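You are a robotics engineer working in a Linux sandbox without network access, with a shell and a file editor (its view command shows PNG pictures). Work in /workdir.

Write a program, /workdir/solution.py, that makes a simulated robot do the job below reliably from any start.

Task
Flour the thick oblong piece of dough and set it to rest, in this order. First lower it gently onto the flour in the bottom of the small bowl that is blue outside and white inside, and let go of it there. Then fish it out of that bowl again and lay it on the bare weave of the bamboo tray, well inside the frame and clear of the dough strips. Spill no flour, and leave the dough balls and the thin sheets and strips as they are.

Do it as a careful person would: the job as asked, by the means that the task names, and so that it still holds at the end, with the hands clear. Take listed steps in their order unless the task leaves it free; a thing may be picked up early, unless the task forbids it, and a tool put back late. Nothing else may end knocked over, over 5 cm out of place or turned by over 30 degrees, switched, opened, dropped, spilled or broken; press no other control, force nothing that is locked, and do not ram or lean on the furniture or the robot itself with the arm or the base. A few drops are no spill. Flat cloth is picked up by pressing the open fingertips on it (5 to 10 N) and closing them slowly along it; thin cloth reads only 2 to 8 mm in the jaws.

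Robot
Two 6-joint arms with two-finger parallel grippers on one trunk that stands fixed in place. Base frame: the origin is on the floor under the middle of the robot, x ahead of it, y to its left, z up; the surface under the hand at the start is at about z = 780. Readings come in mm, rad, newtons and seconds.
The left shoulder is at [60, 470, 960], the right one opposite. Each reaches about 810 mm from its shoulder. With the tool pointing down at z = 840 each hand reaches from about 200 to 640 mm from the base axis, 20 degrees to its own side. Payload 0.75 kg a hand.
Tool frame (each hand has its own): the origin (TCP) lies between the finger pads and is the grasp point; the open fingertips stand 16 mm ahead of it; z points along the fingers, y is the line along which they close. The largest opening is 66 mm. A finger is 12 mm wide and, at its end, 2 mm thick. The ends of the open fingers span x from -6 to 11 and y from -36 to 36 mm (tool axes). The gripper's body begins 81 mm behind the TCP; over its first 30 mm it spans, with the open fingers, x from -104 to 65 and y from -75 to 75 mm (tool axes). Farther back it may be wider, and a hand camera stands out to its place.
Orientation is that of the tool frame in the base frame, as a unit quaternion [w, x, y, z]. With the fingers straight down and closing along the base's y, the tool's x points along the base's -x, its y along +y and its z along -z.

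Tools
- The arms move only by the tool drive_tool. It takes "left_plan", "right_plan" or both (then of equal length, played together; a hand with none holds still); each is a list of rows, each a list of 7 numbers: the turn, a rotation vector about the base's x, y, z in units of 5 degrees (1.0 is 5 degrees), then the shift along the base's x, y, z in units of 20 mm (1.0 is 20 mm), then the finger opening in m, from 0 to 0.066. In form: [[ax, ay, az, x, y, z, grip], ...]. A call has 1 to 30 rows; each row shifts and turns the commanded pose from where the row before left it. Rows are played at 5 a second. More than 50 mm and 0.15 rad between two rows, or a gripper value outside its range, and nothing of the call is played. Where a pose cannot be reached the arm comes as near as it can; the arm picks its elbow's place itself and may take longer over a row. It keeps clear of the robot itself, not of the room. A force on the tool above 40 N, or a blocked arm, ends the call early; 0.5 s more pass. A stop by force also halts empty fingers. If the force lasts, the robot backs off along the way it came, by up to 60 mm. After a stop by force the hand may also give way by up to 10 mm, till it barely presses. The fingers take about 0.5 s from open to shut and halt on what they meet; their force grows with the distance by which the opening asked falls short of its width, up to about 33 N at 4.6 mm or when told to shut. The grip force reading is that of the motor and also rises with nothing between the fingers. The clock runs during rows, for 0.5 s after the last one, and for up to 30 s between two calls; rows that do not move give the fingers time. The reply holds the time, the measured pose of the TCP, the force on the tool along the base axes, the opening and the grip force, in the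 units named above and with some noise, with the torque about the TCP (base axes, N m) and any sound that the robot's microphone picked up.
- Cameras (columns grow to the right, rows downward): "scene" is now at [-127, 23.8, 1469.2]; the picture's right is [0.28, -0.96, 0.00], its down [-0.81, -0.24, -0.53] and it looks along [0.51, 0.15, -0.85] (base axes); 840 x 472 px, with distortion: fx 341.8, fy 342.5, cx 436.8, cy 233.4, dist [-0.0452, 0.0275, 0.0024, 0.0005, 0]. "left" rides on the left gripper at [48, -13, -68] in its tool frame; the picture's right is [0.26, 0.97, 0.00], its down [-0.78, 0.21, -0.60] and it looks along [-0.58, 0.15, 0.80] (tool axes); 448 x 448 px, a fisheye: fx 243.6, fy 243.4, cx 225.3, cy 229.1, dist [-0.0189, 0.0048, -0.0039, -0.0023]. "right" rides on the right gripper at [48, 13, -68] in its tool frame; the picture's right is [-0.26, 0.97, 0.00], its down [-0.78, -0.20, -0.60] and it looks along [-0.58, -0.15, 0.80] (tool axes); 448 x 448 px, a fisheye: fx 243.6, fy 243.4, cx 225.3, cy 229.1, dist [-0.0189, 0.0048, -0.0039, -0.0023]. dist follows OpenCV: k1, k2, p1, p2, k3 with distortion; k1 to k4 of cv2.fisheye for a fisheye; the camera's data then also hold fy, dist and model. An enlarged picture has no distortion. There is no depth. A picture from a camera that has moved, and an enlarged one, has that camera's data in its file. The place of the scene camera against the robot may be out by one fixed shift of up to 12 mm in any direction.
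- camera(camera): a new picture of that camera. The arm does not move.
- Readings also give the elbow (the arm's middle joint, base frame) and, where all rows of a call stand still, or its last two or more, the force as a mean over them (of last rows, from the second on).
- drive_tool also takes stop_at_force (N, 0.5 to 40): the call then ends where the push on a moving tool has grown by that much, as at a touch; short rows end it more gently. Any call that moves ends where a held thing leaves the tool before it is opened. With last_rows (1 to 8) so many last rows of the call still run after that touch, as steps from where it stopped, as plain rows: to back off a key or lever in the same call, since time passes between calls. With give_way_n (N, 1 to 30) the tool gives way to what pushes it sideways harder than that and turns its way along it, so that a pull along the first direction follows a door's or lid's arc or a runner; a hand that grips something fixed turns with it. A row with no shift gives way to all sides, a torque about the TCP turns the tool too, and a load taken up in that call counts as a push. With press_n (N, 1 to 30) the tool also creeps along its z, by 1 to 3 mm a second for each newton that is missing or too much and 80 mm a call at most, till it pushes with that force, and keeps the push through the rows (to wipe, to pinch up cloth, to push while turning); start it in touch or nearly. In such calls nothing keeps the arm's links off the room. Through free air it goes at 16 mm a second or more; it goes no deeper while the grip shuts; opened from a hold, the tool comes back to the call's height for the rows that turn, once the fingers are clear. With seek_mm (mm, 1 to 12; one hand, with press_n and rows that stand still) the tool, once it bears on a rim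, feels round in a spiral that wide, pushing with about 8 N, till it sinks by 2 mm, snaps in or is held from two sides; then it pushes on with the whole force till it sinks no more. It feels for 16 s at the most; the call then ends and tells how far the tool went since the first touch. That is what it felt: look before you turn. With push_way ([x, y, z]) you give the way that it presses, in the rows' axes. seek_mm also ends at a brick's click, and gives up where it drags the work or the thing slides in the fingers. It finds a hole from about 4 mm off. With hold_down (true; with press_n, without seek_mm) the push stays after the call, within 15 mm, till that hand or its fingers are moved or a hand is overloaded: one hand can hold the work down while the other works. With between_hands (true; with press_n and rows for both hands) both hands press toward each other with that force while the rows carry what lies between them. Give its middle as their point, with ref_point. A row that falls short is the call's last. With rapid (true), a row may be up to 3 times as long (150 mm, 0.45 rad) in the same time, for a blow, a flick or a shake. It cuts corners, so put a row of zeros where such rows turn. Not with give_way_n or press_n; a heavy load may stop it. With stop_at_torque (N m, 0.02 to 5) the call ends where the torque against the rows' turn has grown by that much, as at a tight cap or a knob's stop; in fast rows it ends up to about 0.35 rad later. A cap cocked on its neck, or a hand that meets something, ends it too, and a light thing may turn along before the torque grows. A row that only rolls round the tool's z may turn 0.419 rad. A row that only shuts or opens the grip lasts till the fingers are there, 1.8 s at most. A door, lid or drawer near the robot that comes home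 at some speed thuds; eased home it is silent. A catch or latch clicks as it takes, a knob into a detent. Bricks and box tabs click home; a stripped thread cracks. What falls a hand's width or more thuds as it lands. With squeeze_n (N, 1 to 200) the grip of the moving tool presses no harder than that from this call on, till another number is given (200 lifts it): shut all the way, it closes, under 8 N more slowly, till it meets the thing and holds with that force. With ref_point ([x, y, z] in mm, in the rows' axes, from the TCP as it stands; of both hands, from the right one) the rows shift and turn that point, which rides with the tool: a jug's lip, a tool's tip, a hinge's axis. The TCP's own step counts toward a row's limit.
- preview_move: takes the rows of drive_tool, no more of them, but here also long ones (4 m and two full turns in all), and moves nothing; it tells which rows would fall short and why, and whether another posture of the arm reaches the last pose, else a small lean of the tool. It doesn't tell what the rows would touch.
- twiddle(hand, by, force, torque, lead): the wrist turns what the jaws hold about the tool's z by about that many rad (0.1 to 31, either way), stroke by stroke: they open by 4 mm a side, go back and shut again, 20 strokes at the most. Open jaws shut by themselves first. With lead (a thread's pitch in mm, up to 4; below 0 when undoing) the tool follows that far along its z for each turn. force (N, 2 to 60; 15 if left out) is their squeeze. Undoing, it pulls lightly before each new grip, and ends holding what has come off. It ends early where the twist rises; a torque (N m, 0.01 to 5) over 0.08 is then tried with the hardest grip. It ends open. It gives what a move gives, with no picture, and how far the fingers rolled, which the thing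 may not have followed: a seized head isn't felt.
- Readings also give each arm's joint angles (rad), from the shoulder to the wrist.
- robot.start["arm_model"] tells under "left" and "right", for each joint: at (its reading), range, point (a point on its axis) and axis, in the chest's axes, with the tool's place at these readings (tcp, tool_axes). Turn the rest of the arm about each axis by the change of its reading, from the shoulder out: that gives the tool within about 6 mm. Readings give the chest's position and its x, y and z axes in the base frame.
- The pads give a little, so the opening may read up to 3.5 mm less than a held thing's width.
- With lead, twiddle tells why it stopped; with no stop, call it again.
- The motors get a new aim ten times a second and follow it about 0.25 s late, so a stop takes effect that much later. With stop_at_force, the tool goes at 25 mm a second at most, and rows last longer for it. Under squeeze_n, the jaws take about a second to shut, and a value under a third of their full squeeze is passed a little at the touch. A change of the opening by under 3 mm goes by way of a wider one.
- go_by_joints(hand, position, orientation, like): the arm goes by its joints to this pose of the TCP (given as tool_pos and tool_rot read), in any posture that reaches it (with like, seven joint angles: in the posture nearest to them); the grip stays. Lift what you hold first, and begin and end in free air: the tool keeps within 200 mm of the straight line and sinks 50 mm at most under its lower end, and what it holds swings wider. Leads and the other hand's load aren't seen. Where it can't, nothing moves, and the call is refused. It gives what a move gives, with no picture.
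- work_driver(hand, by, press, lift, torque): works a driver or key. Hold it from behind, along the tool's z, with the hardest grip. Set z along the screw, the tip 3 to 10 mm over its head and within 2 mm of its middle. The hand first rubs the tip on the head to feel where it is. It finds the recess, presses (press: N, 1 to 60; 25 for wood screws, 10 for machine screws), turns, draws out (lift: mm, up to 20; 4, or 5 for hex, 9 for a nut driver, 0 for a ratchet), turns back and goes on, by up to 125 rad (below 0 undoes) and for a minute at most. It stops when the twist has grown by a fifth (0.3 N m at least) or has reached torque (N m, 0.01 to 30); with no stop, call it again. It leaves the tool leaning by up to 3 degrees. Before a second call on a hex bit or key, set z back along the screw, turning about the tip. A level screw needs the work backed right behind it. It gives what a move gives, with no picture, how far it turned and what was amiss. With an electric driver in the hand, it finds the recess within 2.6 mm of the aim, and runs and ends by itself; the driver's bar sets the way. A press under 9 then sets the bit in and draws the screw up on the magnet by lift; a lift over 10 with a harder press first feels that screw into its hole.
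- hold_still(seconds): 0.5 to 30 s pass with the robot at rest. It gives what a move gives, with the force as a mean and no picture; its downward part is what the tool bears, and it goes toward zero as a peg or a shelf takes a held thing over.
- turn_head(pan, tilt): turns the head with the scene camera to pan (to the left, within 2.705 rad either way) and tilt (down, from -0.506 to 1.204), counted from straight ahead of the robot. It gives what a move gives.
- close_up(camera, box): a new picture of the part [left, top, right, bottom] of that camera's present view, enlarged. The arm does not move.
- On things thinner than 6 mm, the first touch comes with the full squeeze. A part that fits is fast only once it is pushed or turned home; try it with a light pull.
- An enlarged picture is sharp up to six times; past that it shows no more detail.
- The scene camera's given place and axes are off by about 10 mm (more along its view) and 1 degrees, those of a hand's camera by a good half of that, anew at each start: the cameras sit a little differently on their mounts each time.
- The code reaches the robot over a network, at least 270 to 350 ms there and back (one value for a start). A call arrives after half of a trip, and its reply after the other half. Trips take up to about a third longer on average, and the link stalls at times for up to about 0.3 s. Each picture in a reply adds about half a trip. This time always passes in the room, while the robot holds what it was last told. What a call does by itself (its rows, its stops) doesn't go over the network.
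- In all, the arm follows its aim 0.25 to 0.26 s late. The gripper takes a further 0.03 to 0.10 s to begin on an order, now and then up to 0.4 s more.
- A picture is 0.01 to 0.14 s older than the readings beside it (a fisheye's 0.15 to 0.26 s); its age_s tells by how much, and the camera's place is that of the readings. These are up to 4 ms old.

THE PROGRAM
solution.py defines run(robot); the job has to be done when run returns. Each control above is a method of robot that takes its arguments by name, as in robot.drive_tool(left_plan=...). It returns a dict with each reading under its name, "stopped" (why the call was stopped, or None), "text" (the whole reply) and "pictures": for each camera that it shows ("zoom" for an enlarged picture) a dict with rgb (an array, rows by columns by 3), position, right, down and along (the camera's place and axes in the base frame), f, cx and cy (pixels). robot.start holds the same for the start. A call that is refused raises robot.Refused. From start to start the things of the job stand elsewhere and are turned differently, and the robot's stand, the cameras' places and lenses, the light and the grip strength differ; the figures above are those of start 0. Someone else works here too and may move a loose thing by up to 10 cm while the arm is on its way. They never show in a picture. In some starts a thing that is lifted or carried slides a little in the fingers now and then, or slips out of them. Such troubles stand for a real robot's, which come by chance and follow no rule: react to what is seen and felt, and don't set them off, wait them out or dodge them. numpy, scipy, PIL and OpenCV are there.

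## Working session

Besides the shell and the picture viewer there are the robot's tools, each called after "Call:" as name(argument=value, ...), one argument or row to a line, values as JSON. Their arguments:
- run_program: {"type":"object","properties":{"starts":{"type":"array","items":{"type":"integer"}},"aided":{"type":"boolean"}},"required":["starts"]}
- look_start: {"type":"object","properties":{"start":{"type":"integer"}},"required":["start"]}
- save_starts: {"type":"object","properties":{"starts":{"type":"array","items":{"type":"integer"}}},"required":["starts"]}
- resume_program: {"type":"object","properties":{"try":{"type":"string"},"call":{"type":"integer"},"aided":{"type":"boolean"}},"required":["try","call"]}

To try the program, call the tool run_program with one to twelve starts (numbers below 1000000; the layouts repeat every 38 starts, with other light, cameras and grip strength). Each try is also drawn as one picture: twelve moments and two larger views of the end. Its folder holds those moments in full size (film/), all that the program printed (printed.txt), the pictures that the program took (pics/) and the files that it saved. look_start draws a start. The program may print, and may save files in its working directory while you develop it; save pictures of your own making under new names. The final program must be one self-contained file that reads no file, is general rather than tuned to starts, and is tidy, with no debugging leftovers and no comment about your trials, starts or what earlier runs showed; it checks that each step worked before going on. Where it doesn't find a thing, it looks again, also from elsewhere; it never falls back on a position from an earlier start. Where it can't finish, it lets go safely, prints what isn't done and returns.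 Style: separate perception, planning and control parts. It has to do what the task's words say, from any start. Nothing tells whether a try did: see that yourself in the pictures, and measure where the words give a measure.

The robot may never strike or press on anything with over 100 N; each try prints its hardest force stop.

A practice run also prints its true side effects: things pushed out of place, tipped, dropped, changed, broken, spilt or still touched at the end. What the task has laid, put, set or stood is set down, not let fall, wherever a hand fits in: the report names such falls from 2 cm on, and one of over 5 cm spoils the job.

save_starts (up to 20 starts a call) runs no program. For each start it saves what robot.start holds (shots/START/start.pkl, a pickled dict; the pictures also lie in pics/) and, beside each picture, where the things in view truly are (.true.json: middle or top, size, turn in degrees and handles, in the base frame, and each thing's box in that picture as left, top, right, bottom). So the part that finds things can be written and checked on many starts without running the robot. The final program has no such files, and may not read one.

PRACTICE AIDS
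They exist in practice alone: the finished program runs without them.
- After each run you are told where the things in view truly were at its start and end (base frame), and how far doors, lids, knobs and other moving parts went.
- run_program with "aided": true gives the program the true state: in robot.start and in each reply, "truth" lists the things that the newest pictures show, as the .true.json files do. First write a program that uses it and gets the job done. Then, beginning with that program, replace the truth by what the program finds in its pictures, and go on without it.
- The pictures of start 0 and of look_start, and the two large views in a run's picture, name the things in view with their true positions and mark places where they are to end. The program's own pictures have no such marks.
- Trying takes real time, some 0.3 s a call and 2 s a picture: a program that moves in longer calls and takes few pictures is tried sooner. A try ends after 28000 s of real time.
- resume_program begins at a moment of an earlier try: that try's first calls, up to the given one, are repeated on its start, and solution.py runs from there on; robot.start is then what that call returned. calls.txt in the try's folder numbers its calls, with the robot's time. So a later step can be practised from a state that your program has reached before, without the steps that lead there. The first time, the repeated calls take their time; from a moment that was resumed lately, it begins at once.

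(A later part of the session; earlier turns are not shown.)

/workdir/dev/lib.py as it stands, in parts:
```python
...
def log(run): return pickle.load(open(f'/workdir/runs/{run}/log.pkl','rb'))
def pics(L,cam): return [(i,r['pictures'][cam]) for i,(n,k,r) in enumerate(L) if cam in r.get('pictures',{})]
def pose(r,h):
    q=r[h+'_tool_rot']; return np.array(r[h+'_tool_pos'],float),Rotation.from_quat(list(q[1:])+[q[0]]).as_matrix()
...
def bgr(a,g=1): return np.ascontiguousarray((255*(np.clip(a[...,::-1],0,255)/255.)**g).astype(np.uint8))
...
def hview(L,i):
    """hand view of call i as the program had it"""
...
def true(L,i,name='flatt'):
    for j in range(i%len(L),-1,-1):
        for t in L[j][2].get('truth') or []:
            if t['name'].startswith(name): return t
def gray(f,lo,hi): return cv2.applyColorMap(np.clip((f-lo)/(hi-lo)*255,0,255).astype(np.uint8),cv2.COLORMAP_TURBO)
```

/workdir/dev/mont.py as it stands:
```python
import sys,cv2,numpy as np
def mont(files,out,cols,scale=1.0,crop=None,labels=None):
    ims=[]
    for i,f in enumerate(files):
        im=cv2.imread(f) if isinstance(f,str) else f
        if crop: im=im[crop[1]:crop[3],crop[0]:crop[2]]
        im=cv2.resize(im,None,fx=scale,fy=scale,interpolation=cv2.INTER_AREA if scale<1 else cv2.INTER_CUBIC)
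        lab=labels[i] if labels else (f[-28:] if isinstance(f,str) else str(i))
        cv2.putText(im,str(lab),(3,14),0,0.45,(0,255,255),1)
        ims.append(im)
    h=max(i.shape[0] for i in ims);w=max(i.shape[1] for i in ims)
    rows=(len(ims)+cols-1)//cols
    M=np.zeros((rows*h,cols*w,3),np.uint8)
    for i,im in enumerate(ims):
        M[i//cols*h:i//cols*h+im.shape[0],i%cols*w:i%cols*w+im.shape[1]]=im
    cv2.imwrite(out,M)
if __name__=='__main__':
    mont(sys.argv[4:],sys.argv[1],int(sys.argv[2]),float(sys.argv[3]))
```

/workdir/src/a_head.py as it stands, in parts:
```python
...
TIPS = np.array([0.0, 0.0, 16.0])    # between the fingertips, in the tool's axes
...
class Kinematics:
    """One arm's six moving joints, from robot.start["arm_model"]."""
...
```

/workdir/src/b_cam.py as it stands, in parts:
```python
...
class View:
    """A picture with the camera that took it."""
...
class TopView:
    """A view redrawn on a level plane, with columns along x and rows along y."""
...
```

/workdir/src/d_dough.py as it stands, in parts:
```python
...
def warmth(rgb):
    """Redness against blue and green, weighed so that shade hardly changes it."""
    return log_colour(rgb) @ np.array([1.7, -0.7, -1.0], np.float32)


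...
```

Call:
run_program(
  starts=[0,19,1,3,5,8],
  aided=true,
)

```text
start 0: the program ran to its end; ended at 199 s after 122 calls; force stops 0; side effects: none; picture: runs/019_start0/film.png
truly, at the start (base frame, mm): flattened dough piece middle [427.0, -165.0, 784.0]; cereal bowl middle [283.0, 183.0, 814.0], turned -112.0 degrees; bamboo tray middle [730.0, 472.0, 796.0], turned -90.0 degrees; floury dough bowl middle [608.0, 108.0, 827.0], turned -90.0 degrees; dough lump middle [616.0, 124.0, 827.0]; purple spatula middle [522.0, -246.0, 784.0], turned -151.0 degrees
truly, at the end (base frame, mm): flattened dough piece middle [660.0, 503.0, 799.0]; cereal bowl middle [281.0, 182.0, 814.0], turned -112.0 degrees; bamboo tray middle [730.0, 472.0, 796.0], turned -90.0 degrees; pasta machine crank middle [503.0, -445.0, 871.0], turned to -0.0 degrees (shut 0.0, open 360.0); left fine noodle roller middle [561.0, -585.0, 887.0], turned to 0.0 degrees (shut 0.0, open 360.0); right wide noodle roller middle [562.0, -567.0, 887.0], turned to 0.0 degrees (shut 0.0, open 360.0); right fine noodle roller middle [560.0, -602.0, 887.0], turned to 0.0 degrees (shut 0.0, open 360.0); left wide noodle roller middle [563.0, -550.0, 887.0], turned to 0.0 degrees (shut 0.0, open 360.0); plain roller middle [566.0, -498.0, 880.0], turned to -0.0 degrees (shut 0.0, open 360.0); thickness dial middle [668.0, -486.0, 880.0], turned to 45.0 degrees (shut 0.0, open 270.0)
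truly, parts that move: pasta machine crank turns from 0 (shut) to 360 (open) degrees: -0 at the start, -0 to -0 on the way, -0 at the end; right wide noodle roller turns from 0 (shut) to 360 (open) degrees: 0 at the start, 0 to 0 on the way, 0 at the end; right fine noodle roller turns from 0 (shut) to 360 (open) degrees: 0 at the start, 0 to 0 on the way, 0 at the end; plain roller turns from 0 (shut) to 360 (open) degrees: -0 at the start, -0 to -0 on the way, -0 at the end; thickness dial turns from 0 (shut) to 270 (open) degrees: 45 at the start, 45 to 45 on the way, 45 at the end; left wide noodle roller turns from 0 (shut) to 360 (open) degrees: 0 at the start, 0 to 0 on the way, 0 at the end; left fine noodle roller turns from 0 (shut) to 360 (open) degrees: 0 at the start, 0 to 0 on the way, 0 at the end

start 19: the program ran to its end; ended at 323 s after 183 calls; force stops 0; side effects: none; picture: runs/019_start19/film.png
truly, at the start (base frame, mm): flattened dough piece middle [477.0, -265.0, 784.0]; cereal bowl middle [436.0, -109.0, 814.0], turned -1.0 degrees; bamboo tray middle [780.0, 373.0, 796.0], turned -90.0 degrees; purple spatula middle [572.0, -346.0, 784.0], turned -151.0 degrees; floury dough bowl middle [658.0, 8.0, 827.0], turned -90.0 degrees; dough lump middle [666.0, 24.0, 827.0]
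truly, at the end (base frame, mm): flattened dough piece middle [327.0, 46.0, 789.0]; cereal bowl middle [438.0, -110.0, 814.0], turned -1.0 degrees; bamboo tray middle [780.0, 373.0, 796.0], turned -90.0 degrees; pasta machine crank middle [553.0, -545.0, 871.0], turned to -0.0 degrees (shut 0.0, open 360.0); plain roller middle [616.0, -598.0, 880.0], turned to -0.0 degrees (shut 0.0, open 360.0); left wide noodle roller middle [613.0, -649.0, 887.0], turned to 0.0 degrees (shut 0.0, open 360.0); right wide noodle roller middle [612.0, -666.0, 887.0], turned to 0.0 degrees (shut 0.0, open 360.0); left fine noodle roller middle [611.0, -685.0, 887.0], turned to 0.0 degrees (shut 0.0, open 360.0); right fine noodle roller middle [610.0, -702.0, 887.0], turned to 0.0 degrees (shut 0.0, open 360.0)
truly, parts that move: pasta machine crank turns from 0 (shut) to 360 (open) degrees: -0 at the start, -0 to -0 on the way, -0 at the end; plain roller turns from 0 (shut) to 360 (open) degrees: -0 at the start, -0 to -0 on the way, -0 at the end; right wide noodle roller turns from 0 (shut) to 360 (open) degrees: 0 at the start, 0 to 0 on the way, 0 at the end; right fine noodle roller turns from 0 (shut) to 360 (open) degrees: 0 at the start, 0 to 0 on the way, 0 at the end; thickness dial turns from 0 (shut) to 270 (open) degrees: 45 at the start, 45 to 45 on the way, 45 at the end; left wide noodle roller turns from 0 (shut) to 360 (open) degrees: 0 at the start, 0 to 0 on the way, 0 at the end; left fine noodle roller turns from 0 (shut) to 360 (open) degrees: 0 at the start, 0 to 0 on the way, 0 at the end

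start 1: the program ran to its end; ended at 145 s after 87 calls; force stops 0; side effects: none; picture: runs/019_start1/film.png
truly, at the start (base frame, mm): flattened dough piece middle [427.0, -215.0, 784.0]; cereal bowl middle [280.0, 116.0, 814.0], turned -58.0 degrees; bamboo tray middle [742.0, 454.0, 796.0], turned 89.0 degrees; floury dough bowl middle [608.0, 58.0, 827.0], turned -90.0 degrees; dough lump middle [616.0, 74.0, 827.0]; purple spatula middle [522.0, -296.0, 784.0], turned -151.0 degrees
truly, at the end (base frame, mm): flattened dough piece middle [638.0, 389.0, 800.0]; cereal bowl middle [275.0, 117.0, 814.0], turned -59.0 degrees; bamboo tray middle [742.0, 454.0, 796.0], turned 89.0 degrees; pasta machine crank middle [503.0, -495.0, 871.0], turned to -0.0 degrees (shut 0.0, open 360.0); left wide noodle roller middle [563.0, -599.0, 887.0], turned to 0.0 degrees (shut 0.0, open 360.0); right wide noodle roller middle [562.0, -616.0, 887.0], turned to 0.0 degrees (shut 0.0, open 360.0); plain roller middle [566.0, -548.0, 880.0], turned to -0.0 degrees (shut 0.0, open 360.0); left fine noodle roller middle [561.0, -635.0, 887.0], turned to 0.0 degrees (shut 0.0, open 360.0); right fine noodle roller middle [560.0, -652.0, 887.0], turned to 0.0 degrees (shut 0.0, open 360.0); thickness dial middle [668.0, -536.0, 880.0], turned to 45.0 degrees (shut 0.0, open 270.0); rested dough strip middle [606.0, 559.0, 791.0], its own corners [[681.0, 544.0, 790.0], [681.0, 570.0, 790.0], [532.0, 573.0, 790.0], [532.0, 547.0, 790.0]], 100% lying open; rested dough strip middle [609.0, 483.0, 791.0], its own corners [[688.0, 466.0, 790.0], [688.0, 493.0, 791.0], [530.0, 499.0, 791.0], [530.0, 472.0, 791.0]], 100% lying open; rested dough strip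 middle [618.0, 596.0, 791.0], its own corners [[700.0, 577.0, 791.0], [701.0, 606.0, 791.0], [536.0, 615.0, 790.0], [534.0, 586.0, 791.0]], 100% lying open; rested dough strip middle [621.0, 520.0, 791.0], its own corners [[709.0, 504.0, 790.0], [709.0, 535.0, 791.0], [532.0, 535.0, 791.0], [532.0, 505.0, 791.0]], 100% lying open
truly, parts that move: pasta machine crank turns from 0 (shut) to 360 (open) degrees: -0 at the start, -0 to -0 on the way, -0 at the end; right wide noodle roller turns from 0 (shut) to 360 (open) degrees: 0 at the start, 0 to 0 on the way, 0 at the end; plain roller turns from 0 (shut) to 360 (open) degrees: -0 at the start, -0 to -0 on the way, -0 at the end; left fine noodle roller turns from 0 (shut) to 360 (open) degrees: 0 at the start, 0 to 0 on the way, 0 at the end; thickness dial turns from 0 (shut) to 270 (open) degrees: 45 at the start, 45 to 45 on the way, 45 at the end; left wide noodle roller turns from 0 (shut) to 360 (open) degrees: 0 at the start, 0 to 0 on the way, 0 at the end; right fine noodle roller turns from 0 (shut) to 360 (open) degrees: 0 at the start, 0 to 0 on the way, 0 at the end

start 3: the program ran to its end; ended at 235 s after 132 calls; force stops 4, the hardest at 40 N; side effects: none; picture: runs/019_start3/film.png
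truly, at the start (base frame, mm): flattened dough piece middle [427.0, -215.0, 784.0]; cereal bowl middle [303.0, 143.0, 814.0], turned -30.0 degrees; bamboo tray middle [680.0, 440.0, 796.0], turned -95.0 degrees; floury dough bowl middle [608.0, 58.0, 827.0], turned -90.0 degrees; dough lump middle [616.0, 74.0, 827.0]; purple spatula middle [522.0, -296.0, 784.0], turned -151.0 degrees
truly, at the end (base frame, mm): flattened dough piece middle [427.0, -215.0, 784.0]; cereal bowl middle [303.0, 143.0, 814.0], turned -30.0 degrees; bamboo tray middle [680.0, 440.0, 796.0], turned -95.0 degrees; dough lump middle [616.0, 74.0, 827.0]; floury dough bowl middle [608.0, 58.0, 827.0], turned -90.0 degrees; rested dough strip middle [793.0, 289.0, 791.0], its own corners [[713.0, 314.0, 791.0], [710.0, 285.0, 791.0], [874.0, 264.0, 790.0], [877.0, 293.0, 791.0]], 100% lying open
truly, parts that move: pasta machine crank turns from 0 (shut) to 360 (open) degrees: -0 at the start, -0 to -0 on the way, -0 at the end; right wide noodle roller turns from 0 (shut) to 360 (open) degrees: 0 at the start, 0 to 0 on the way, 0 at the end; plain roller turns from 0 (shut) to 360 (open) degrees: -0 at the start, -0 to -0 on the way, -0 at the end; right fine noodle roller turns from 0 (shut) to 360 (open) degrees: 0 at the start, 0 to 0 on the way, 0 at the end; thickness dial turns from 0 (shut) to 270 (open) degrees: 45 at the start, 45 to 45 on the way, 45 at the end; left wide noodle roller turns from 0 (shut) to 360 (open) degrees: 0 at the start, 0 to 0 on the way, 0 at the end

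start 5: the program ran to its end; ended at 232 s after 125 calls; force stops 0; side effects: none; picture: runs/019_start5/film.png
truly, at the start (base frame, mm): flattened dough piece middle [477.0, -215.0, 784.0]; cereal bowl middle [325.0, -41.0, 814.0], turned -148.0 degrees; bamboo tray middle [775.0, 445.0, 796.0], turned 93.0 degrees
truly, at the end (base frame, mm): flattened dough piece middle [477.0, -215.0, 784.0]; cereal bowl middle [325.0, -41.0, 814.0], turned -148.0 degrees; bamboo tray middle [775.0, 445.0, 796.0], turned 93.0 degrees; pasta machine crank middle [553.0, -495.0, 871.0], turned to -0.0 degrees (shut 0.0, open 360.0); left wide noodle roller middle [613.0, -599.0, 887.0], turned to 0.0 degrees (shut 0.0, open 360.0); right wide noodle roller middle [612.0, -616.0, 887.0], turned to 0.0 degrees (shut 0.0, open 360.0); left fine noodle roller middle [611.0, -635.0, 887.0], turned to 0.0 degrees (shut 0.0, open 360.0); plain roller middle [616.0, -548.0, 880.0], turned to -0.0 degrees (shut 0.0, open 360.0); right fine noodle roller middle [610.0, -652.0, 887.0], turned to 0.0 degrees (shut 0.0, open 360.0); rested dough strip middle [632.0, 540.0, 791.0], its own corners [[707.0, 530.0, 791.0], [705.0, 556.0, 790.0], [557.0, 549.0, 790.0], [559.0, 523.0, 790.0]], 100% lying open; rested dough strip middle [641.0, 578.0, 791.0], its own corners [[724.0, 565.0, 791.0], [723.0, 594.0, 791.0], [557.0, 591.0, 790.0], [558.0, 562.0, 791.0]], 100% lying open
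truly, parts that move: pasta machine crank turns from 0 (shut) to 360 (open) degrees: -0 at the start, -0 to -0 on the way, -0 at the end; left wide noodle roller turns from 0 (shut) to 360 (open) degrees: 0 at the start, 0 to 0 on the way, 0 at the end; right wide noodle roller turns from 0 (shut) to 360 (open) degrees: 0 at the start, 0 to 0 on the way, 0 at the end; plain roller turns from 0 (shut) to 360 (open) degrees: -0 at the start, -0 to -0 on the way, -0 at the end; right fine noodle roller turns from 0 (shut) to 360 (open) degrees: 0 at the start, 0 to 0 on the way, 0 at the end; left fine noodle roller turns from 0 (shut) to 360 (open) degrees: 0 at the start, 0 to 0 on the way, 0 at the end

start 8: the program ran to its end; ended at 157 s after 88 calls; force stops 0; side effects: none; picture: runs/019_start8/film.png
truly, at the start (base frame, mm): flattened dough piece middle [477.0, -215.0, 784.0]; cereal bowl middle [326.0, 125.0, 814.0], turned -133.0 degrees; bamboo tray middle [780.0, 423.0, 796.0], turned -90.0 degrees; floury dough bowl middle [658.0, 58.0, 827.0], turned -90.0 degrees; dough lump middle [666.0, 74.0, 827.0]; purple spatula middle [572.0, -296.0, 784.0], turned -151.0 degrees
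truly, at the end (base frame, mm): flattened dough piece middle [690.0, 484.0, 800.0]; cereal bowl middle [326.0, 125.0, 814.0], turned -133.0 degrees; bamboo tray middle [780.0, 423.0, 796.0], turned -90.0 degrees; pasta machine crank middle [553.0, -495.0, 871.0], turned to -0.0 degrees (shut 0.0, open 360.0); left wide noodle roller middle [613.0, -599.0, 887.0], turned to 0.0 degrees (shut 0.0, open 360.0); right wide noodle roller middle [612.0, -616.0, 887.0], turned to 0.0 degrees (shut 0.0, open 360.0); left fine noodle roller middle [611.0, -635.0, 887.0], turned to 0.0 degrees (shut 0.0, open 360.0); plain roller middle [616.0, -548.0, 880.0], turned to -0.0 degrees (shut 0.0, open 360.0); right fine noodle roller middle [610.0, -652.0, 887.0], turned to 0.0 degrees (shut 0.0, open 360.0)
truly, parts that move: pasta machine crank turns from 0 (shut) to 360 (open) degrees: -0 at the start, -0 to -0 on the way, -0 at the end; right wide noodle roller turns from 0 (shut) to 360 (open) degrees: 0 at the start, 0 to 0 on the way, 0 at the end; plain roller turns from 0 (shut) to 360 (open) degrees: -0 at the start, -0 to -0 on the way, -0 at the end; right fine noodle roller turns from 0 (shut) to 360 (open) degrees: 0 at the start, 0 to 0 on the way, 0 at the end; left wide noodle roller turns from 0 (shut) to 360 (open) degrees: 0 at the start, 0 to 0 on the way, 0 at the end; left fine noodle roller turns from 0 (shut) to 360 (open) degrees: 0 at the start, 0 to 0 on the way, 0 at the end
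```

```bash
cd /workdir; for s in 0 19 1 3 5 8; do echo "== $s"; grep -n 'Looking\|Done\|Not done\|STOP\|SOUND\|Trace\|Error' runs/019_start$s/printed.txt | cut -c1-150 | head -24; done
```

```text
== 0
54:   STOP stopped in row 12 (right hand): the held thing left the tool; the commanded pose is now th
183:   STOP stopped in row 6 (left hand): the held thing left the tool; the commanded pose is now the 
216:Done: the floured dough rests on the tray's bare weave.
== 19
143:Looking again, since the left hand does not see the bowl.
159:Looking again, since the left hand does not see the bowl.
175:Looking again, since the left hand does not see the bowl.
191:Looking again, since the left hand does not see the bowl.
207:Looking again, since the left hand does not see the bowl.
223:Looking again, since the left hand does not see the bowl.
239:Looking again, since the left hand does not see the bowl.
255:Looking again, since the left hand does not see the bowl.
271:Looking again, since the left hand does not see the bowl.
287:Looking again, since the left hand does not see the bowl.
303:Looking again, since the left hand does not see the bowl.
319:Looking again, since the left hand does not see the bowl.
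322:Not done: the dough is floured, but not seen to rest well inside the tray.
== 1
160:Done: the floured dough rests on the tray's bare weave.
== 3
27:Looking again, since the right hand does not see the bowl.
46:Looking again, since the right hand does not see the bowl.
65:Looking again, since the right hand does not see the bowl.
84:Looking again, since the right hand does not see the bowl.
103:Looking again, since the right hand does not see the bowl.
122:Looking again, since the right hand does not see the bowl.
141:Looking again, since the right hand does not see the bowl.
160:Looking again, since the right hand does not see the bowl.
179:Looking again, since the right hand does not see the bowl.
198:Looking again, since the right hand does not see the bowl.
218:Looking again, since the right hand did not get to its place.
219:   STOP stopped in row 3 (right hand): the force on the tool passed its limit at 40 N (the reading
221:Looking again, since the right arm stopped in row 3 (right hand): the force on the tool passed its limit at 40 N (the readings are from after the 
222:   STOP stopped in row 4 (right hand): the force on the tool passed its limit at 40 N (the reading
224:Looking again, since the right arm stopped in row 4 (right hand): the force on the tool passed its limit at 40 N (the readings are from after the 
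225:   STOP stopped in row 2 (right hand): the force on the tool passed its limit at 40 N (the reading
227:Looking again, since the right arm stopped in row 2 (right hand): the force on the tool passed its limit at 40 N (the readings are from after the 
228:   STOP stopped in row 1 (right hand): the force on the tool passed its limit at 40 N (the reading
230:Not done: the dough is neither floured nor seen to rest well inside the tray.
== 5
43:Looking again, since the left hand does not see the dough.
58:Looking again, since the left hand does not see the dough.
73:Looking again, since the left hand does not see the dough.
88:Looking again, since the left hand does not see the dough.
103:Looking again, since the left hand does not see the dough.
118:Looking again, since the left hand does not see the dough.
133:Looking again, since the left hand does not see the dough.
148:Looking again, since the left hand does not see the dough.
163:Looking again, since the left hand does not see the dough.
178:Looking again, since the left hand does not see the dough.
193:Looking again, since the left hand does not see the dough.
208:Looking again, since the left hand does not see the dough.
223:Looking again, since the left hand does not see the dough.
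238:Looking again, since the left hand does not see the dough.
240:Not done: the dough is neither floured nor seen to rest well inside the tray.
== 8
158:Done: the floured dough rests on the tray's bare weave.
```

```bash
cd /workdir; grep -v '^$' runs/019_start5/printed.txt | cut -c1-170 | sed -n 4,45p; echo; grep -v '^$' runs/019_start3/printed.txt | cut -c1-170 | sed -n 4,50p
```

```text
[1] t3 l [ 298.4  562.  1039.6] err [-1.4  1.9 -0.5] rot [-1.1  0.6  0.2] hd -180 lean 1 F [-10.  -4.  -6.] gap 65.8 0.1
[2] t6 r [ 299.  -559.6 1042.7] err [-0.8  0.3  2.6] rot [1.4 0.3 0.3] hd -180 lean 1 F [-9.  3. -6.] gap 65.9 0.1
[4] pic ['scene']
[5] pic ['zoom']
    site_at Site(place=array([333.4, -35.4]), z=790.0, in_bowl=True)
    plan_grasp [333.3  -1.8] yaw 74 w 52.5 mid [336.5 -15.2] area 4633
    site_at Site(place=array([333.4, -35.4]), z=790.0, in_bowl=True)
[6] t13 l [336.1  18.6 923.1] err [ 0.1 -4.3 -9.9] rot [ 0.4 -0.4 -0. ] hd 118 lean 1 F [-12.  20.  -5.] gap 44.3 0.1
[7] pic ['left']
    find_rim [317.5 -49. ] n 87 r 77.6
[8] t15 l [278.5 -26.3 898.1] err [ 1.2 -2.   5.1] rot [-0.6 -0.1 -0.2] hd 116 lean 1 F [-2.  5.  3.] gap 21.9 0.0
[9] pic ['left']
    find_rim [320.2 -48. ] n 71 r 77.7
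[10] t18 l [299.7  -1.5 867.1] err [-0.3  6.3 -6.9] rot [1.1 0.4 0.1] hd 117 lean 1 F [ 12. -25.  -2.] gap 66.0 0.0
[11] pic ['left']
    find_rim [320.  -50.3] n 70 r 79.9
[12] t19 l [311.7 -36.6 870.6] err [-1.6  0.3  0.6] rot [-0.1  0.1 -0.4] hd 116 lean 0 F [-12.  25.  -3.] gap 36.0 0.1
[13] pic ['left']
    find_rim [319.6 -47.1] n 80 r 78.5
    find_rim [323.5 -51.2] n 84 r 74.8
    find_rim [323.2 -51.4] n 65 r 74.3
    find_rim [323.3 -51. ] n 75 r 75.1
    find_rim [323.6 -50.5] n 77 r 73.9
    fit_hand_error [0.2 1.4 0.8] 1.4 misfit 0.27 mount [-8.   2.5  6.5 -0.2 -0.1  0.1]
    find_rim [323.5 -48.8] n 84 r 74.1
    find_rim [323.3 -48.7] n 65 r 73.8
    find_rim [323.8 -48.8] n 77 r 73.9
    find_rim [323.6 -48.8] n 78 r 74.0
    fit_hand_error [0.2 1.4 0.8] 1.4 misfit 0.30 mount [-8.   2.5  6.5 -0.2 -0.1  0.1]
[14] t24 l [312.4 -41.6 903.5] err [ 0.7 -5.   9.5] rot [-1.  -0.5 -0. ] hd 117 lean 0 F [-6. 15. -7.] gap 36.0 0.1
[15] t26 l [330.3 -34.2 895.2] err [-3.1  1.1 -8.8] rot [0.8 0.8 0.5] hd 75 lean 1 F [-6. 11. -0.] gap 65.9 0.0
[16] pic ['left']
    find_rim [322.1 -48.9] n 96 r 73.9
[17] t28 l [330.7 -34.4 904.6] err [ 0.4 -0.1  0.6] rot [-0.1 -0.1 -0. ] hd 75 lean 1 F [-16.  29.  -5.] gap 65.9 0.1
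[18] pic ['left']
    find_rim [322. -49.] n 98 r 74.0
[19] t30 l [331.5 -35.5 971.4] err [ 0.8 -1.1 -2.6] rot [-4.8 -2.6 -0.3] hd 74 lean 4 F [  8. -18.   1.] gap 65.9 0.1
[20] pic ['left']
    find_rim [322.9 -49.1] n 114 r 74.4
Looking again, since the left hand does not see the dough.
[21] t35 l [ 300.6  559.3 1057.4] err [ 0.8 -0.8 17.3] rot [ 3.  -0.7 -0.7] hd 179 lean 3 F [-10.  -3.  -9.] gap 65.9 0.1
[22] pic ['zoom']

[1] t2 l [ 299.1  557.3 1045.4] err [-0.8 -2.8  5.4] rot [-0.3 -0.5 -0.2] hd 180 lean 1 F [12.  4.  6.] gap 66.0 0.0
[2] t5 r [ 299.  -557.2 1044.4] err [-0.9  2.7  4.4] rot [1.9 0.6 0. ] hd 180 lean 2 F [-11.   3. -10.] gap 66.2 0.1
[4] pic ['scene']
[5] pic ['zoom']
    site_at Site(place=array([ 411.7, -192.5]), z=780.0, in_bowl=False)
    plan_grasp [ 411.  -192.5] yaw 90 w 66.0 mid [ 411.7 -192.5] area 4754
    site_at Site(place=array([306.2, 158.2]), z=790.0, in_bowl=True)
[6] t14 r [260.6 118.9 920.4] err [  0.6  -3.7 -12.6] rot [14.3 -5.8 -0.2] hd -112 lean 15 F [-11. -31.  -4.] gap 44.0 0.0
[7] pic ['right']
    find_rim [307.4 123. ] n 91 r 70.8
[8] t16 r [313.3  78.9 898.1] err [-1.8  2.5  5.1] rot [ 7.9 -3.2 -0.1] hd -113 lean 8 F [0. 1. 4.] gap 22.2 0.0
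[9] pic ['right']
    find_rim [304.2 121.1] n 64 r 69.8
[10] t18 r [286.   76.5 869.7] err [-1.  -3.  -4.3] rot [ 2.9 -1.4  0.2] hd -112 lean 3 F [2. 6. 6.] gap 65.9 0.0
[11] pic ['right']
    find_rim [305.1 121.6] n 74 r 67.7
[12] t20 r [300.4 105.9 862.9] err [ 1.1 -1.8 -7.1] rot [10.1 -4.  -0.1] hd -113 lean 11 F [-13. -31.  -2.] gap 35.8 0.1
[13] pic ['right']
    find_rim [306.8 121.3] n 62 r 67.7
    find_rim [306.1 132.3] n 92 r 69.8
    find_rim [303.5 129.2] n 64 r 69.0
    find_rim [302.7 128.4] n 76 r 65.8
    find_rim None
Looking again, since the right hand does not see the bowl.
[14] t25 r [300.4 106.8 897.4] err [  0.    0.9 -10.6] rot [ 2.2 -0.8 -0. ] hd -113 lean 13 F [ 8. 22. -2.] gap 35.8 0.0
[15] t30 r [ 304.9 -553.9 1058.3] err [ 5.   6.  18.3] rot [-0.  -1.3  0.2] hd -180 lean 1 F [-10.   4. -10.] gap 35.8 0.0
[16] pic ['zoom']
    site_at Site(place=array([ 411.7, -192.5]), z=780.0, in_bowl=False)
    plan_grasp [ 411.  -192.5] yaw 90 w 66.0 mid [ 411.7 -192.5] area 4750
    site_at Site(place=array([306.2, 158.2]), z=790.0, in_bowl=True)
[17] t36 r [256.2 120.5 925.5] err [-3.8 -2.2 -7.5] rot [15.5 -6.2 -0.5] hd -112 lean 17 F [2. 6. 6.] gap 43.8 0.0
[18] pic ['right']
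    find_rim [306.1 131.9] n 92 r 69.9
[19] t38 r [313.9  83.9 890.6] err [-0.2 -1.4 -2.4] rot [ 8.  -3.5  0. ] hd -112 lean 9 F [-3. -7.  2.] gap 22.0 0.1
[20] pic ['right']
    find_rim [303.7 129.9] n 61 r 68.7
[21] t41 r [288.3  86.8 872.5] err [ 1.5 -1.3 -1.5] rot [ 5.5 -2.5  0.1] hd -112 lean 6 F [-4. -9.  1.] gap 66.0 0.0
[22] pic ['right']
    find_rim [303.4 128.8] n 81 r 66.1
[23] t43 r [295.6 113.7 867.1] err [-2.1 -1.2 -2.9] rot [12.3 -5.   0.2] hd -112 lean 13 F [3. 6. 5.] gap 35.8 0.0
[24] pic ['right']
    find_rim None
Looking again, since the right hand does not see the bowl.
[25] t45 r [293.8 112.9 900. ] err [-1.8 -0.8 -8. ] rot [0.4 0.  0. ] hd -112 lean 14 F [ 1.  2. -8.] gap 35.8 0.1
[26] t49 r [ 302.2 -556.4 1061.3] err [ 2.3  3.5 21.3] rot [-0.3 -2.1  0.5] hd -180 lean 2 F [-11.   4. -10.] gap 35.8 0.0
[27] pic ['zoom']
    site_at Site(place=array([ 411.7, -192.5]), z=780.0, in_bowl=False)
```

```bash
cd /workdir; grep -v '^$' runs/019_start3/printed.txt | cut -c1-220 | sed -n '196,230p' | grep -v 'pic\|site_at'; echo; grep -v '^$' runs/019_start19/printed.txt | cut -c1-170 | sed -n '131,146p'; cd dev; python - <<'E'
from lib import *
L=log('019_start3')
for i in range(len(L)-14,len(L)):
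    r=L[i][2]
    if 'right_tool_pos' in r: print(i,L[i][0],r['right_tool_pos'],r['right_joint angles'],r['right_elbow'],r['right_force'])
ims=[];lab=[]
for r,ix in (('019_start3',(7,11,13,24)),('019_start5',(16,5))):
    L=log(r)
    for i in ix:
        c,p=list(L[i][2]['pictures'].items())[0]
        if c=='zoom':
            top=TopView(View(p),(333,-35),74,802,.33); w=warmth(cv2.GaussianBlur(top.rgb,(0,0),3))
            ims+=[cv2.resize(bgr(top.rgb),(448,448)),cv2.resize(gray(w-np.median(w),-.3,.7),(448,448))]; lab+=['z','w']
        else:
            im=bgr(p['rgb'],.8); v=hview(L,i); cv2.drawContours(im,cv2.findContours(v.clear,cv2.RETR_LIST,cv2.CHAIN_APPROX_NONE)[0],-1,(0,0,255),1); ims.append(im); lab.append(f'{r} {i}'); print(p['dbg'])
L=log('019_start19'); i,p=pics(L,'left')[3]; ims.append(bgr(p['rgb'],.8)); lab.append(f'19 {i}')
mont(ims,'/tmp/m.png',4,0.75,labels=lab);print('ok')
E
```

```text
    find_rim None
Looking again, since the right hand does not see the bowl.
[113] t202 r [297.7 112.8 897.6] err [ -0.   -1.6 -10.4] rot [ 0.6 -0.3  0.1] hd -112 lean 14 F [ 7. 19. -3.] gap 35.5 0.0
[114] t207 r [ 302.6 -554.  1059.8] err [ 2.7  5.9 19.8] rot [-0.3 -1.6  0.3] hd -180 lean 2 F [-10.   4. -10.] gap 35.5 0.0
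    plan_grasp [ 411.  -192.5] yaw 90 w 66.0 mid [ 411.7 -192.5] area 4750
[116] t213 r [257.5 119.  919.2] err [ -2.5  -3.7 -13.8] rot [14.4 -5.6 -0.4] hd -112 lean 15 F [-10. -30.  -4.] gap 44.0 0.1
    find_rim [306.  132.4] n 89 r 69.7
[118] t215 r [316.1  85.  896.1] err [ 2.1 -1.   3.1] rot [ 9.2 -4.3 -0. ] hd -112 lean 10 F [-3. -7.  2.] gap 21.9 0.0
    find_rim [304.1 129.3] n 60 r 68.6
[120] t218 r [285.5  87.1 871. ] err [-1.6 -0.5 -3. ] rot [ 5.2 -1.9  0.2] hd -112 lean 6 F [ -6. -16.  -1.] gap 66.0 0.0
    find_rim [303.2 129.3] n 81 r 66.1
[122] t220 r [297.1 114.3 866.6] err [-0.5 -1.1 -3.4] rot [11.9 -5.  -0.3] hd -112 lean 13 F [-1. -3.  3.] gap 36.0 0.0
    find_rim [419.6 254.2] n 40 r 78.8
[124] t223 r [389.1 213.4 854.6] err [-23.8 -27.4 -15.4] rot [ 41.5 -20.    0.6] hd -116 lean 46 F [ -9. -18.   3.] gap 36.0 0.1
Looking again, since the right hand did not get to its place.
   STOP stopped in row 3 (right hand): the force on the tool passed its limit at 40 N (the reading
[126] t226 r [389.6 213.8 859.5] err [  0.5   0.4 -48.5] rot [ 3.1 -1.5  0.1] hd -116 lean 49 F [-15. -33.   1.] gap 36.0 0.0
Looking again, since the right arm stopped in row 3 (right hand): the force on the tool passed its limit at 40 N (the readings are from after the stop); the commanded pose is now the measured one.
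   STOP stopped in row 4 (right hand): the force on the tool passed its limit at 40 N (the reading
[128] t229 r [389.4 213.2 890. ] err [ -0.2  -0.6 -18. ] rot [ 1.1 -0.5 -0. ] hd -116 lean 51 F [ 1.  2. -0.] gap 36.0 0.1
Looking again, since the right arm stopped in row 4 (right hand): the force on the tool passed its limit at 40 N (the readings are from after the stop); the commanded pose is now the measured one.
   STOP stopped in row 2 (right hand): the force on the tool passed its limit at 40 N (the reading
[130] t232 r [389.3 213.3 894. ] err [ -0.1   0.1 -14. ] rot [ 0.4 -0.1 -0. ] hd -116 lean 51 F [-2. -4.  0.] gap 36.0 0.0
Looking again, since the right arm stopped in row 2 (right hand): the force on the tool passed its limit at 40 N (the readings are from after the stop); the commanded pose is now the measured one.
   STOP stopped in row 1 (right hand): the force on the tool passed its limit at 40 N (the reading
[132] t234 r [388.5 211.9 890.5] err [ -0.9  -1.3 -17.5] rot [-0.2 -0.1 -0.1] hd -116 lean 51 F [ 2.  2. -1.] gap 36.0 0.0
Not done: the dough is neither floured nor seen to rest well inside the tray.

    site_at Site(place=array([323.7,  53.4]), z=780.0, in_bowl=False)
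    plan_grasp [329.4  54. ] yaw 96 w 29.8 mid [323.7  53.4] area 4216
    tray_site Site(place=array([693.8, 435.7]), z=789.0, in_bowl=False)
[77] t131 l [430.8 -42.4 915.1] err [ -5.    0.8 -17.9] rot [-13.4 -10.9   0.1] hd 124 lean 17 F [-4.  5.  3.] gap 44.2 0.1
[78] pic ['left']
    find_rim [ 437.3 -108.2] n 88 r 66.1
[79] t133 l [393.3 -87.6 890.9] err [-1.2  0.8 -2.1] rot [-16.8 -10.2  -0.1] hd 123 lean 20 F [-10.  17.  -1.] gap 22.0 0.0
[80] pic ['left']
    find_rim [ 432.3 -113.5] n 72 r 65.7
[81] t135 l [408.  -75.1 874.4] err [-0.1  0.4  0.4] rot [-15.1  -9.4   0.4] hd 123 lean 18 F [-10.  15.  -1.] gap 65.9 0.0
[82] pic ['left']
    find_rim None
Looking again, since the left hand does not see the bowl.
[83] t137 l [409.5 -74.1 902.6] err [ 1.5  1.1 -5.4] rot [-0.8 -0.9 -0.2] hd 123 lean 19 F [ 11. -18.  -3.] gap 65.9 0.2
[84] t141 l [ 302.   556.4 1057.3] err [ 2.1 -3.4 17.3] rot [ 0.3 -1.3 -0.5] hd 180 lean 1 F [ -9.  -3. -10.] gap 65.9 0.0
[85] pic ['zoom']
120 drive_tool [285.0, 85.7, 886.9] [1.185, 0.963, 0.0, 0.597, 0.003, 1.485, -0.003] [165.5, -209.3, 1082.3] [-6.2, -16.5, -1.4]
122 drive_tool [295.7, 111.0, 882.2] [1.187, 0.981, 0.0, 0.592, -0.003, 1.344, 0.007] [168.2, -207.9, 1078.8] [-1.2, -3.0, 3.3]
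124 drive_tool [384.2, 203.0, 865.7] [1.121, 1.244, 0.0, 0.311, 0.007, 0.784, -0.003] [192.5, -198.7, 999.1] [-8.7, -17.6, 2.6]
125 drive_tool [383.6, 200.7, 866.2] [1.119, 1.129, 0.0, 0.565, 0.012, 0.595, -0.009] [191.7, -204.7, 1035.4] [-14.7, -33.8, 2.1]
126 hold_still [384.4, 202.8, 869.9] [1.119, 1.133, 0.0, 0.552, 0.012, 0.595, -0.009] [191.7, -204.7, 1035.4] [-14.9, -33.2, 1.2]
127 drive_tool [384.2, 202.0, 900.2] [1.121, 1.079, 0.0, 0.569, 0.01, 0.611, -0.007] [187.2, -205.5, 1046.3] [1.7, 3.0, -0.4]
128 hold_still [384.1, 202.0, 900.1] [1.121, 1.079, 0.0, 0.569, 0.01, 0.611, -0.007] [187.2, -205.5, 1046.3] [1.4, 1.6, -0.5]
129 drive_tool [384.1, 202.0, 904.2] [1.121, 1.066, 0.0, 0.583, 0.012, 0.602, -0.007] [189.0, -207.6, 1052.2] [-2.2, -4.4, -0.1]
130 hold_still [384.0, 202.0, 904.1] [1.121, 1.066, 0.0, 0.583, 0.012, 0.602, -0.007] [189.0, -207.6, 1052.2] [-2.2, -4.2, 0.4]
131 drive_tool [383.2, 200.8, 900.9] [1.121, 1.061, 0.0, 0.602, 0.009, 0.59, -0.007] [188.5, -205.6, 1056.6] [2.9, 4.3, -0.5]
132 hold_still [383.1, 200.7, 900.6] [1.121, 1.061, 0.0, 0.602, 0.009, 0.59, -0.007] [188.5, -205.6, 1056.6] [1.9, 2.4, -1.0]
{'mount': array([-7.56,  3.96,  4.35, -0.02, -0.31, -0.38]), 'err': array([0., 0., 0., 0.]), 'gap': 44.0, 'loaded': False}
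{'mount': array([-7.56,  3.96,  4.35, -0.02, -0.31, -0.38]), 'err': array([0., 0., 0., 0.]), 'gap': 65.9, 'loaded': False}
{'mount': array([-7.56,  3.96,  4.35, -0.02, -0.31, -0.38]), 'err': array([0., 0., 0., 0.]), 'gap': 35.8, 'loaded': False}
{'mount': array([-7.56,  3.96,  4.35, -0.02, -0.31, -0.38]), 'err': array([0., 0., 0., 0.]), 'gap': 35.8, 'loaded': False}
{'mount': array([-8.  ,  2.48,  6.53, -0.24, -0.14,  0.05]), 'err': array([0.16, 1.39, 0.76, 1.4 ]), 'gap': 65.9, 'loaded': False}
ok
```

View /tmp/m.png

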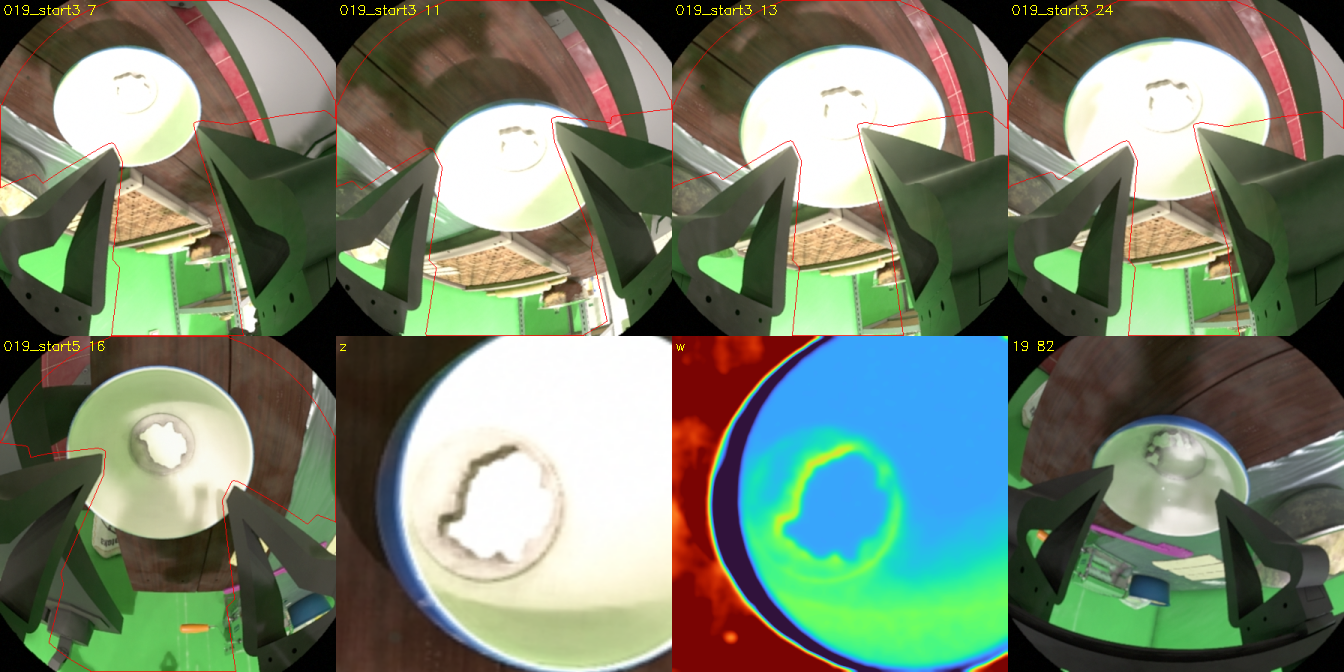

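```bash
cd /workdir/dev; cat > t13.py <<'E'
from lib import *
ims=[];lab=[]
for d in sorted(glob.glob('/workdir/runs/019*')):
    r=d.split('/')[-1]; L=log(r); T=pickle.load(open(d+'/tops.pkl','rb')); n=0
    for i,t,a,res in T:
        if not isinstance(a,str): continue
        tr=np.array(true(L,i)['centre'][:2]); b=np.array(true(L,i,'cereal')['centre'][:2]); has=np.linalg.norm(tr-b)<40
        if not has:
            n+=1
            if n>(2 if '5' in r[4:] else 1): continue
        rgb=cv2.GaussianBlur(t['rgb'].astype(np.float32),(0,0),1); w=warmth(rgb)
        im=bgr(t['rgb'])
        if res is not None: cv2.polylines(im,[(res-t['corner']).astype(np.int32)],True,(0,0,255))
        ims.append(np.vstack([im,gray(w,-.1,.9)*t['seen'][...,None]])); lab.append(f'{r[9:]} {i}')
mont(ims,'/tmp/m.png',10,0.9,labels=lab);print('ok')
rows=[]
for d in sorted(glob.glob('/workdir/runs/01[0-69]*')):
    r=d.split('/')[-1]
    try: L=log(r)
    except: continue
    if 'arm_model' not in L[0][2]: continue
    for h in('left','right'):
        K=Kinematics(L[0][2],h)
        for n,k,x in L:
            if h+'_plan' in k:
                p,R=pose(x,h); res=K.reach+K.RESERVE-np.linalg.norm(p+R@TIPS-K.hand_length*R[:,2]-K.shoulder)
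                rows.append((res,np.linalg.norm(x[h+'_force']),np.degrees(np.arccos(-R[2,2]))))
rows=np.array(rows); print(K.reach,K.hand_length)
for lo,hi in((0,8),(8,11),(11,14),(14,18),(18,24),(24,32),(32,45),(45,70),(70,120),(120,400)):
    m=(rows[:,0]>=lo)&(rows[:,0]<hi)
    if m.any(): print(lo,hi,m.sum(),np.percentile(rows[m,1],[50,90,100]))
E
python t13.py
```

```text
ok
593.8557032766186 215.7216563119784
0 8 40 [11.59 30.87 36.05]
8 11 46 [10.1  32.46 39.05]
11 14 139 [16.66 33.66 39.75]
14 18 83 [13.09 32.35 33.98]
18 24 37 [21.98 31.13 36.58]
24 32 5 [29.6  30.34 30.84]
32 45 9 [ 9.87 25.79 27.5 ]
45 70 55 [11.44 26.41 29.79]
70 120 149 [ 8.79 19.72 24.97]
120 400 308 [11.14 14.72 19.97]/workdir/dev/t13.py:27: RuntimeWarning: invalid value encountered in arccos
  rows.append((res,np.linalg.norm(x[h+'_force']),np.degrees(np.arccos(-R[2,2]))))
```

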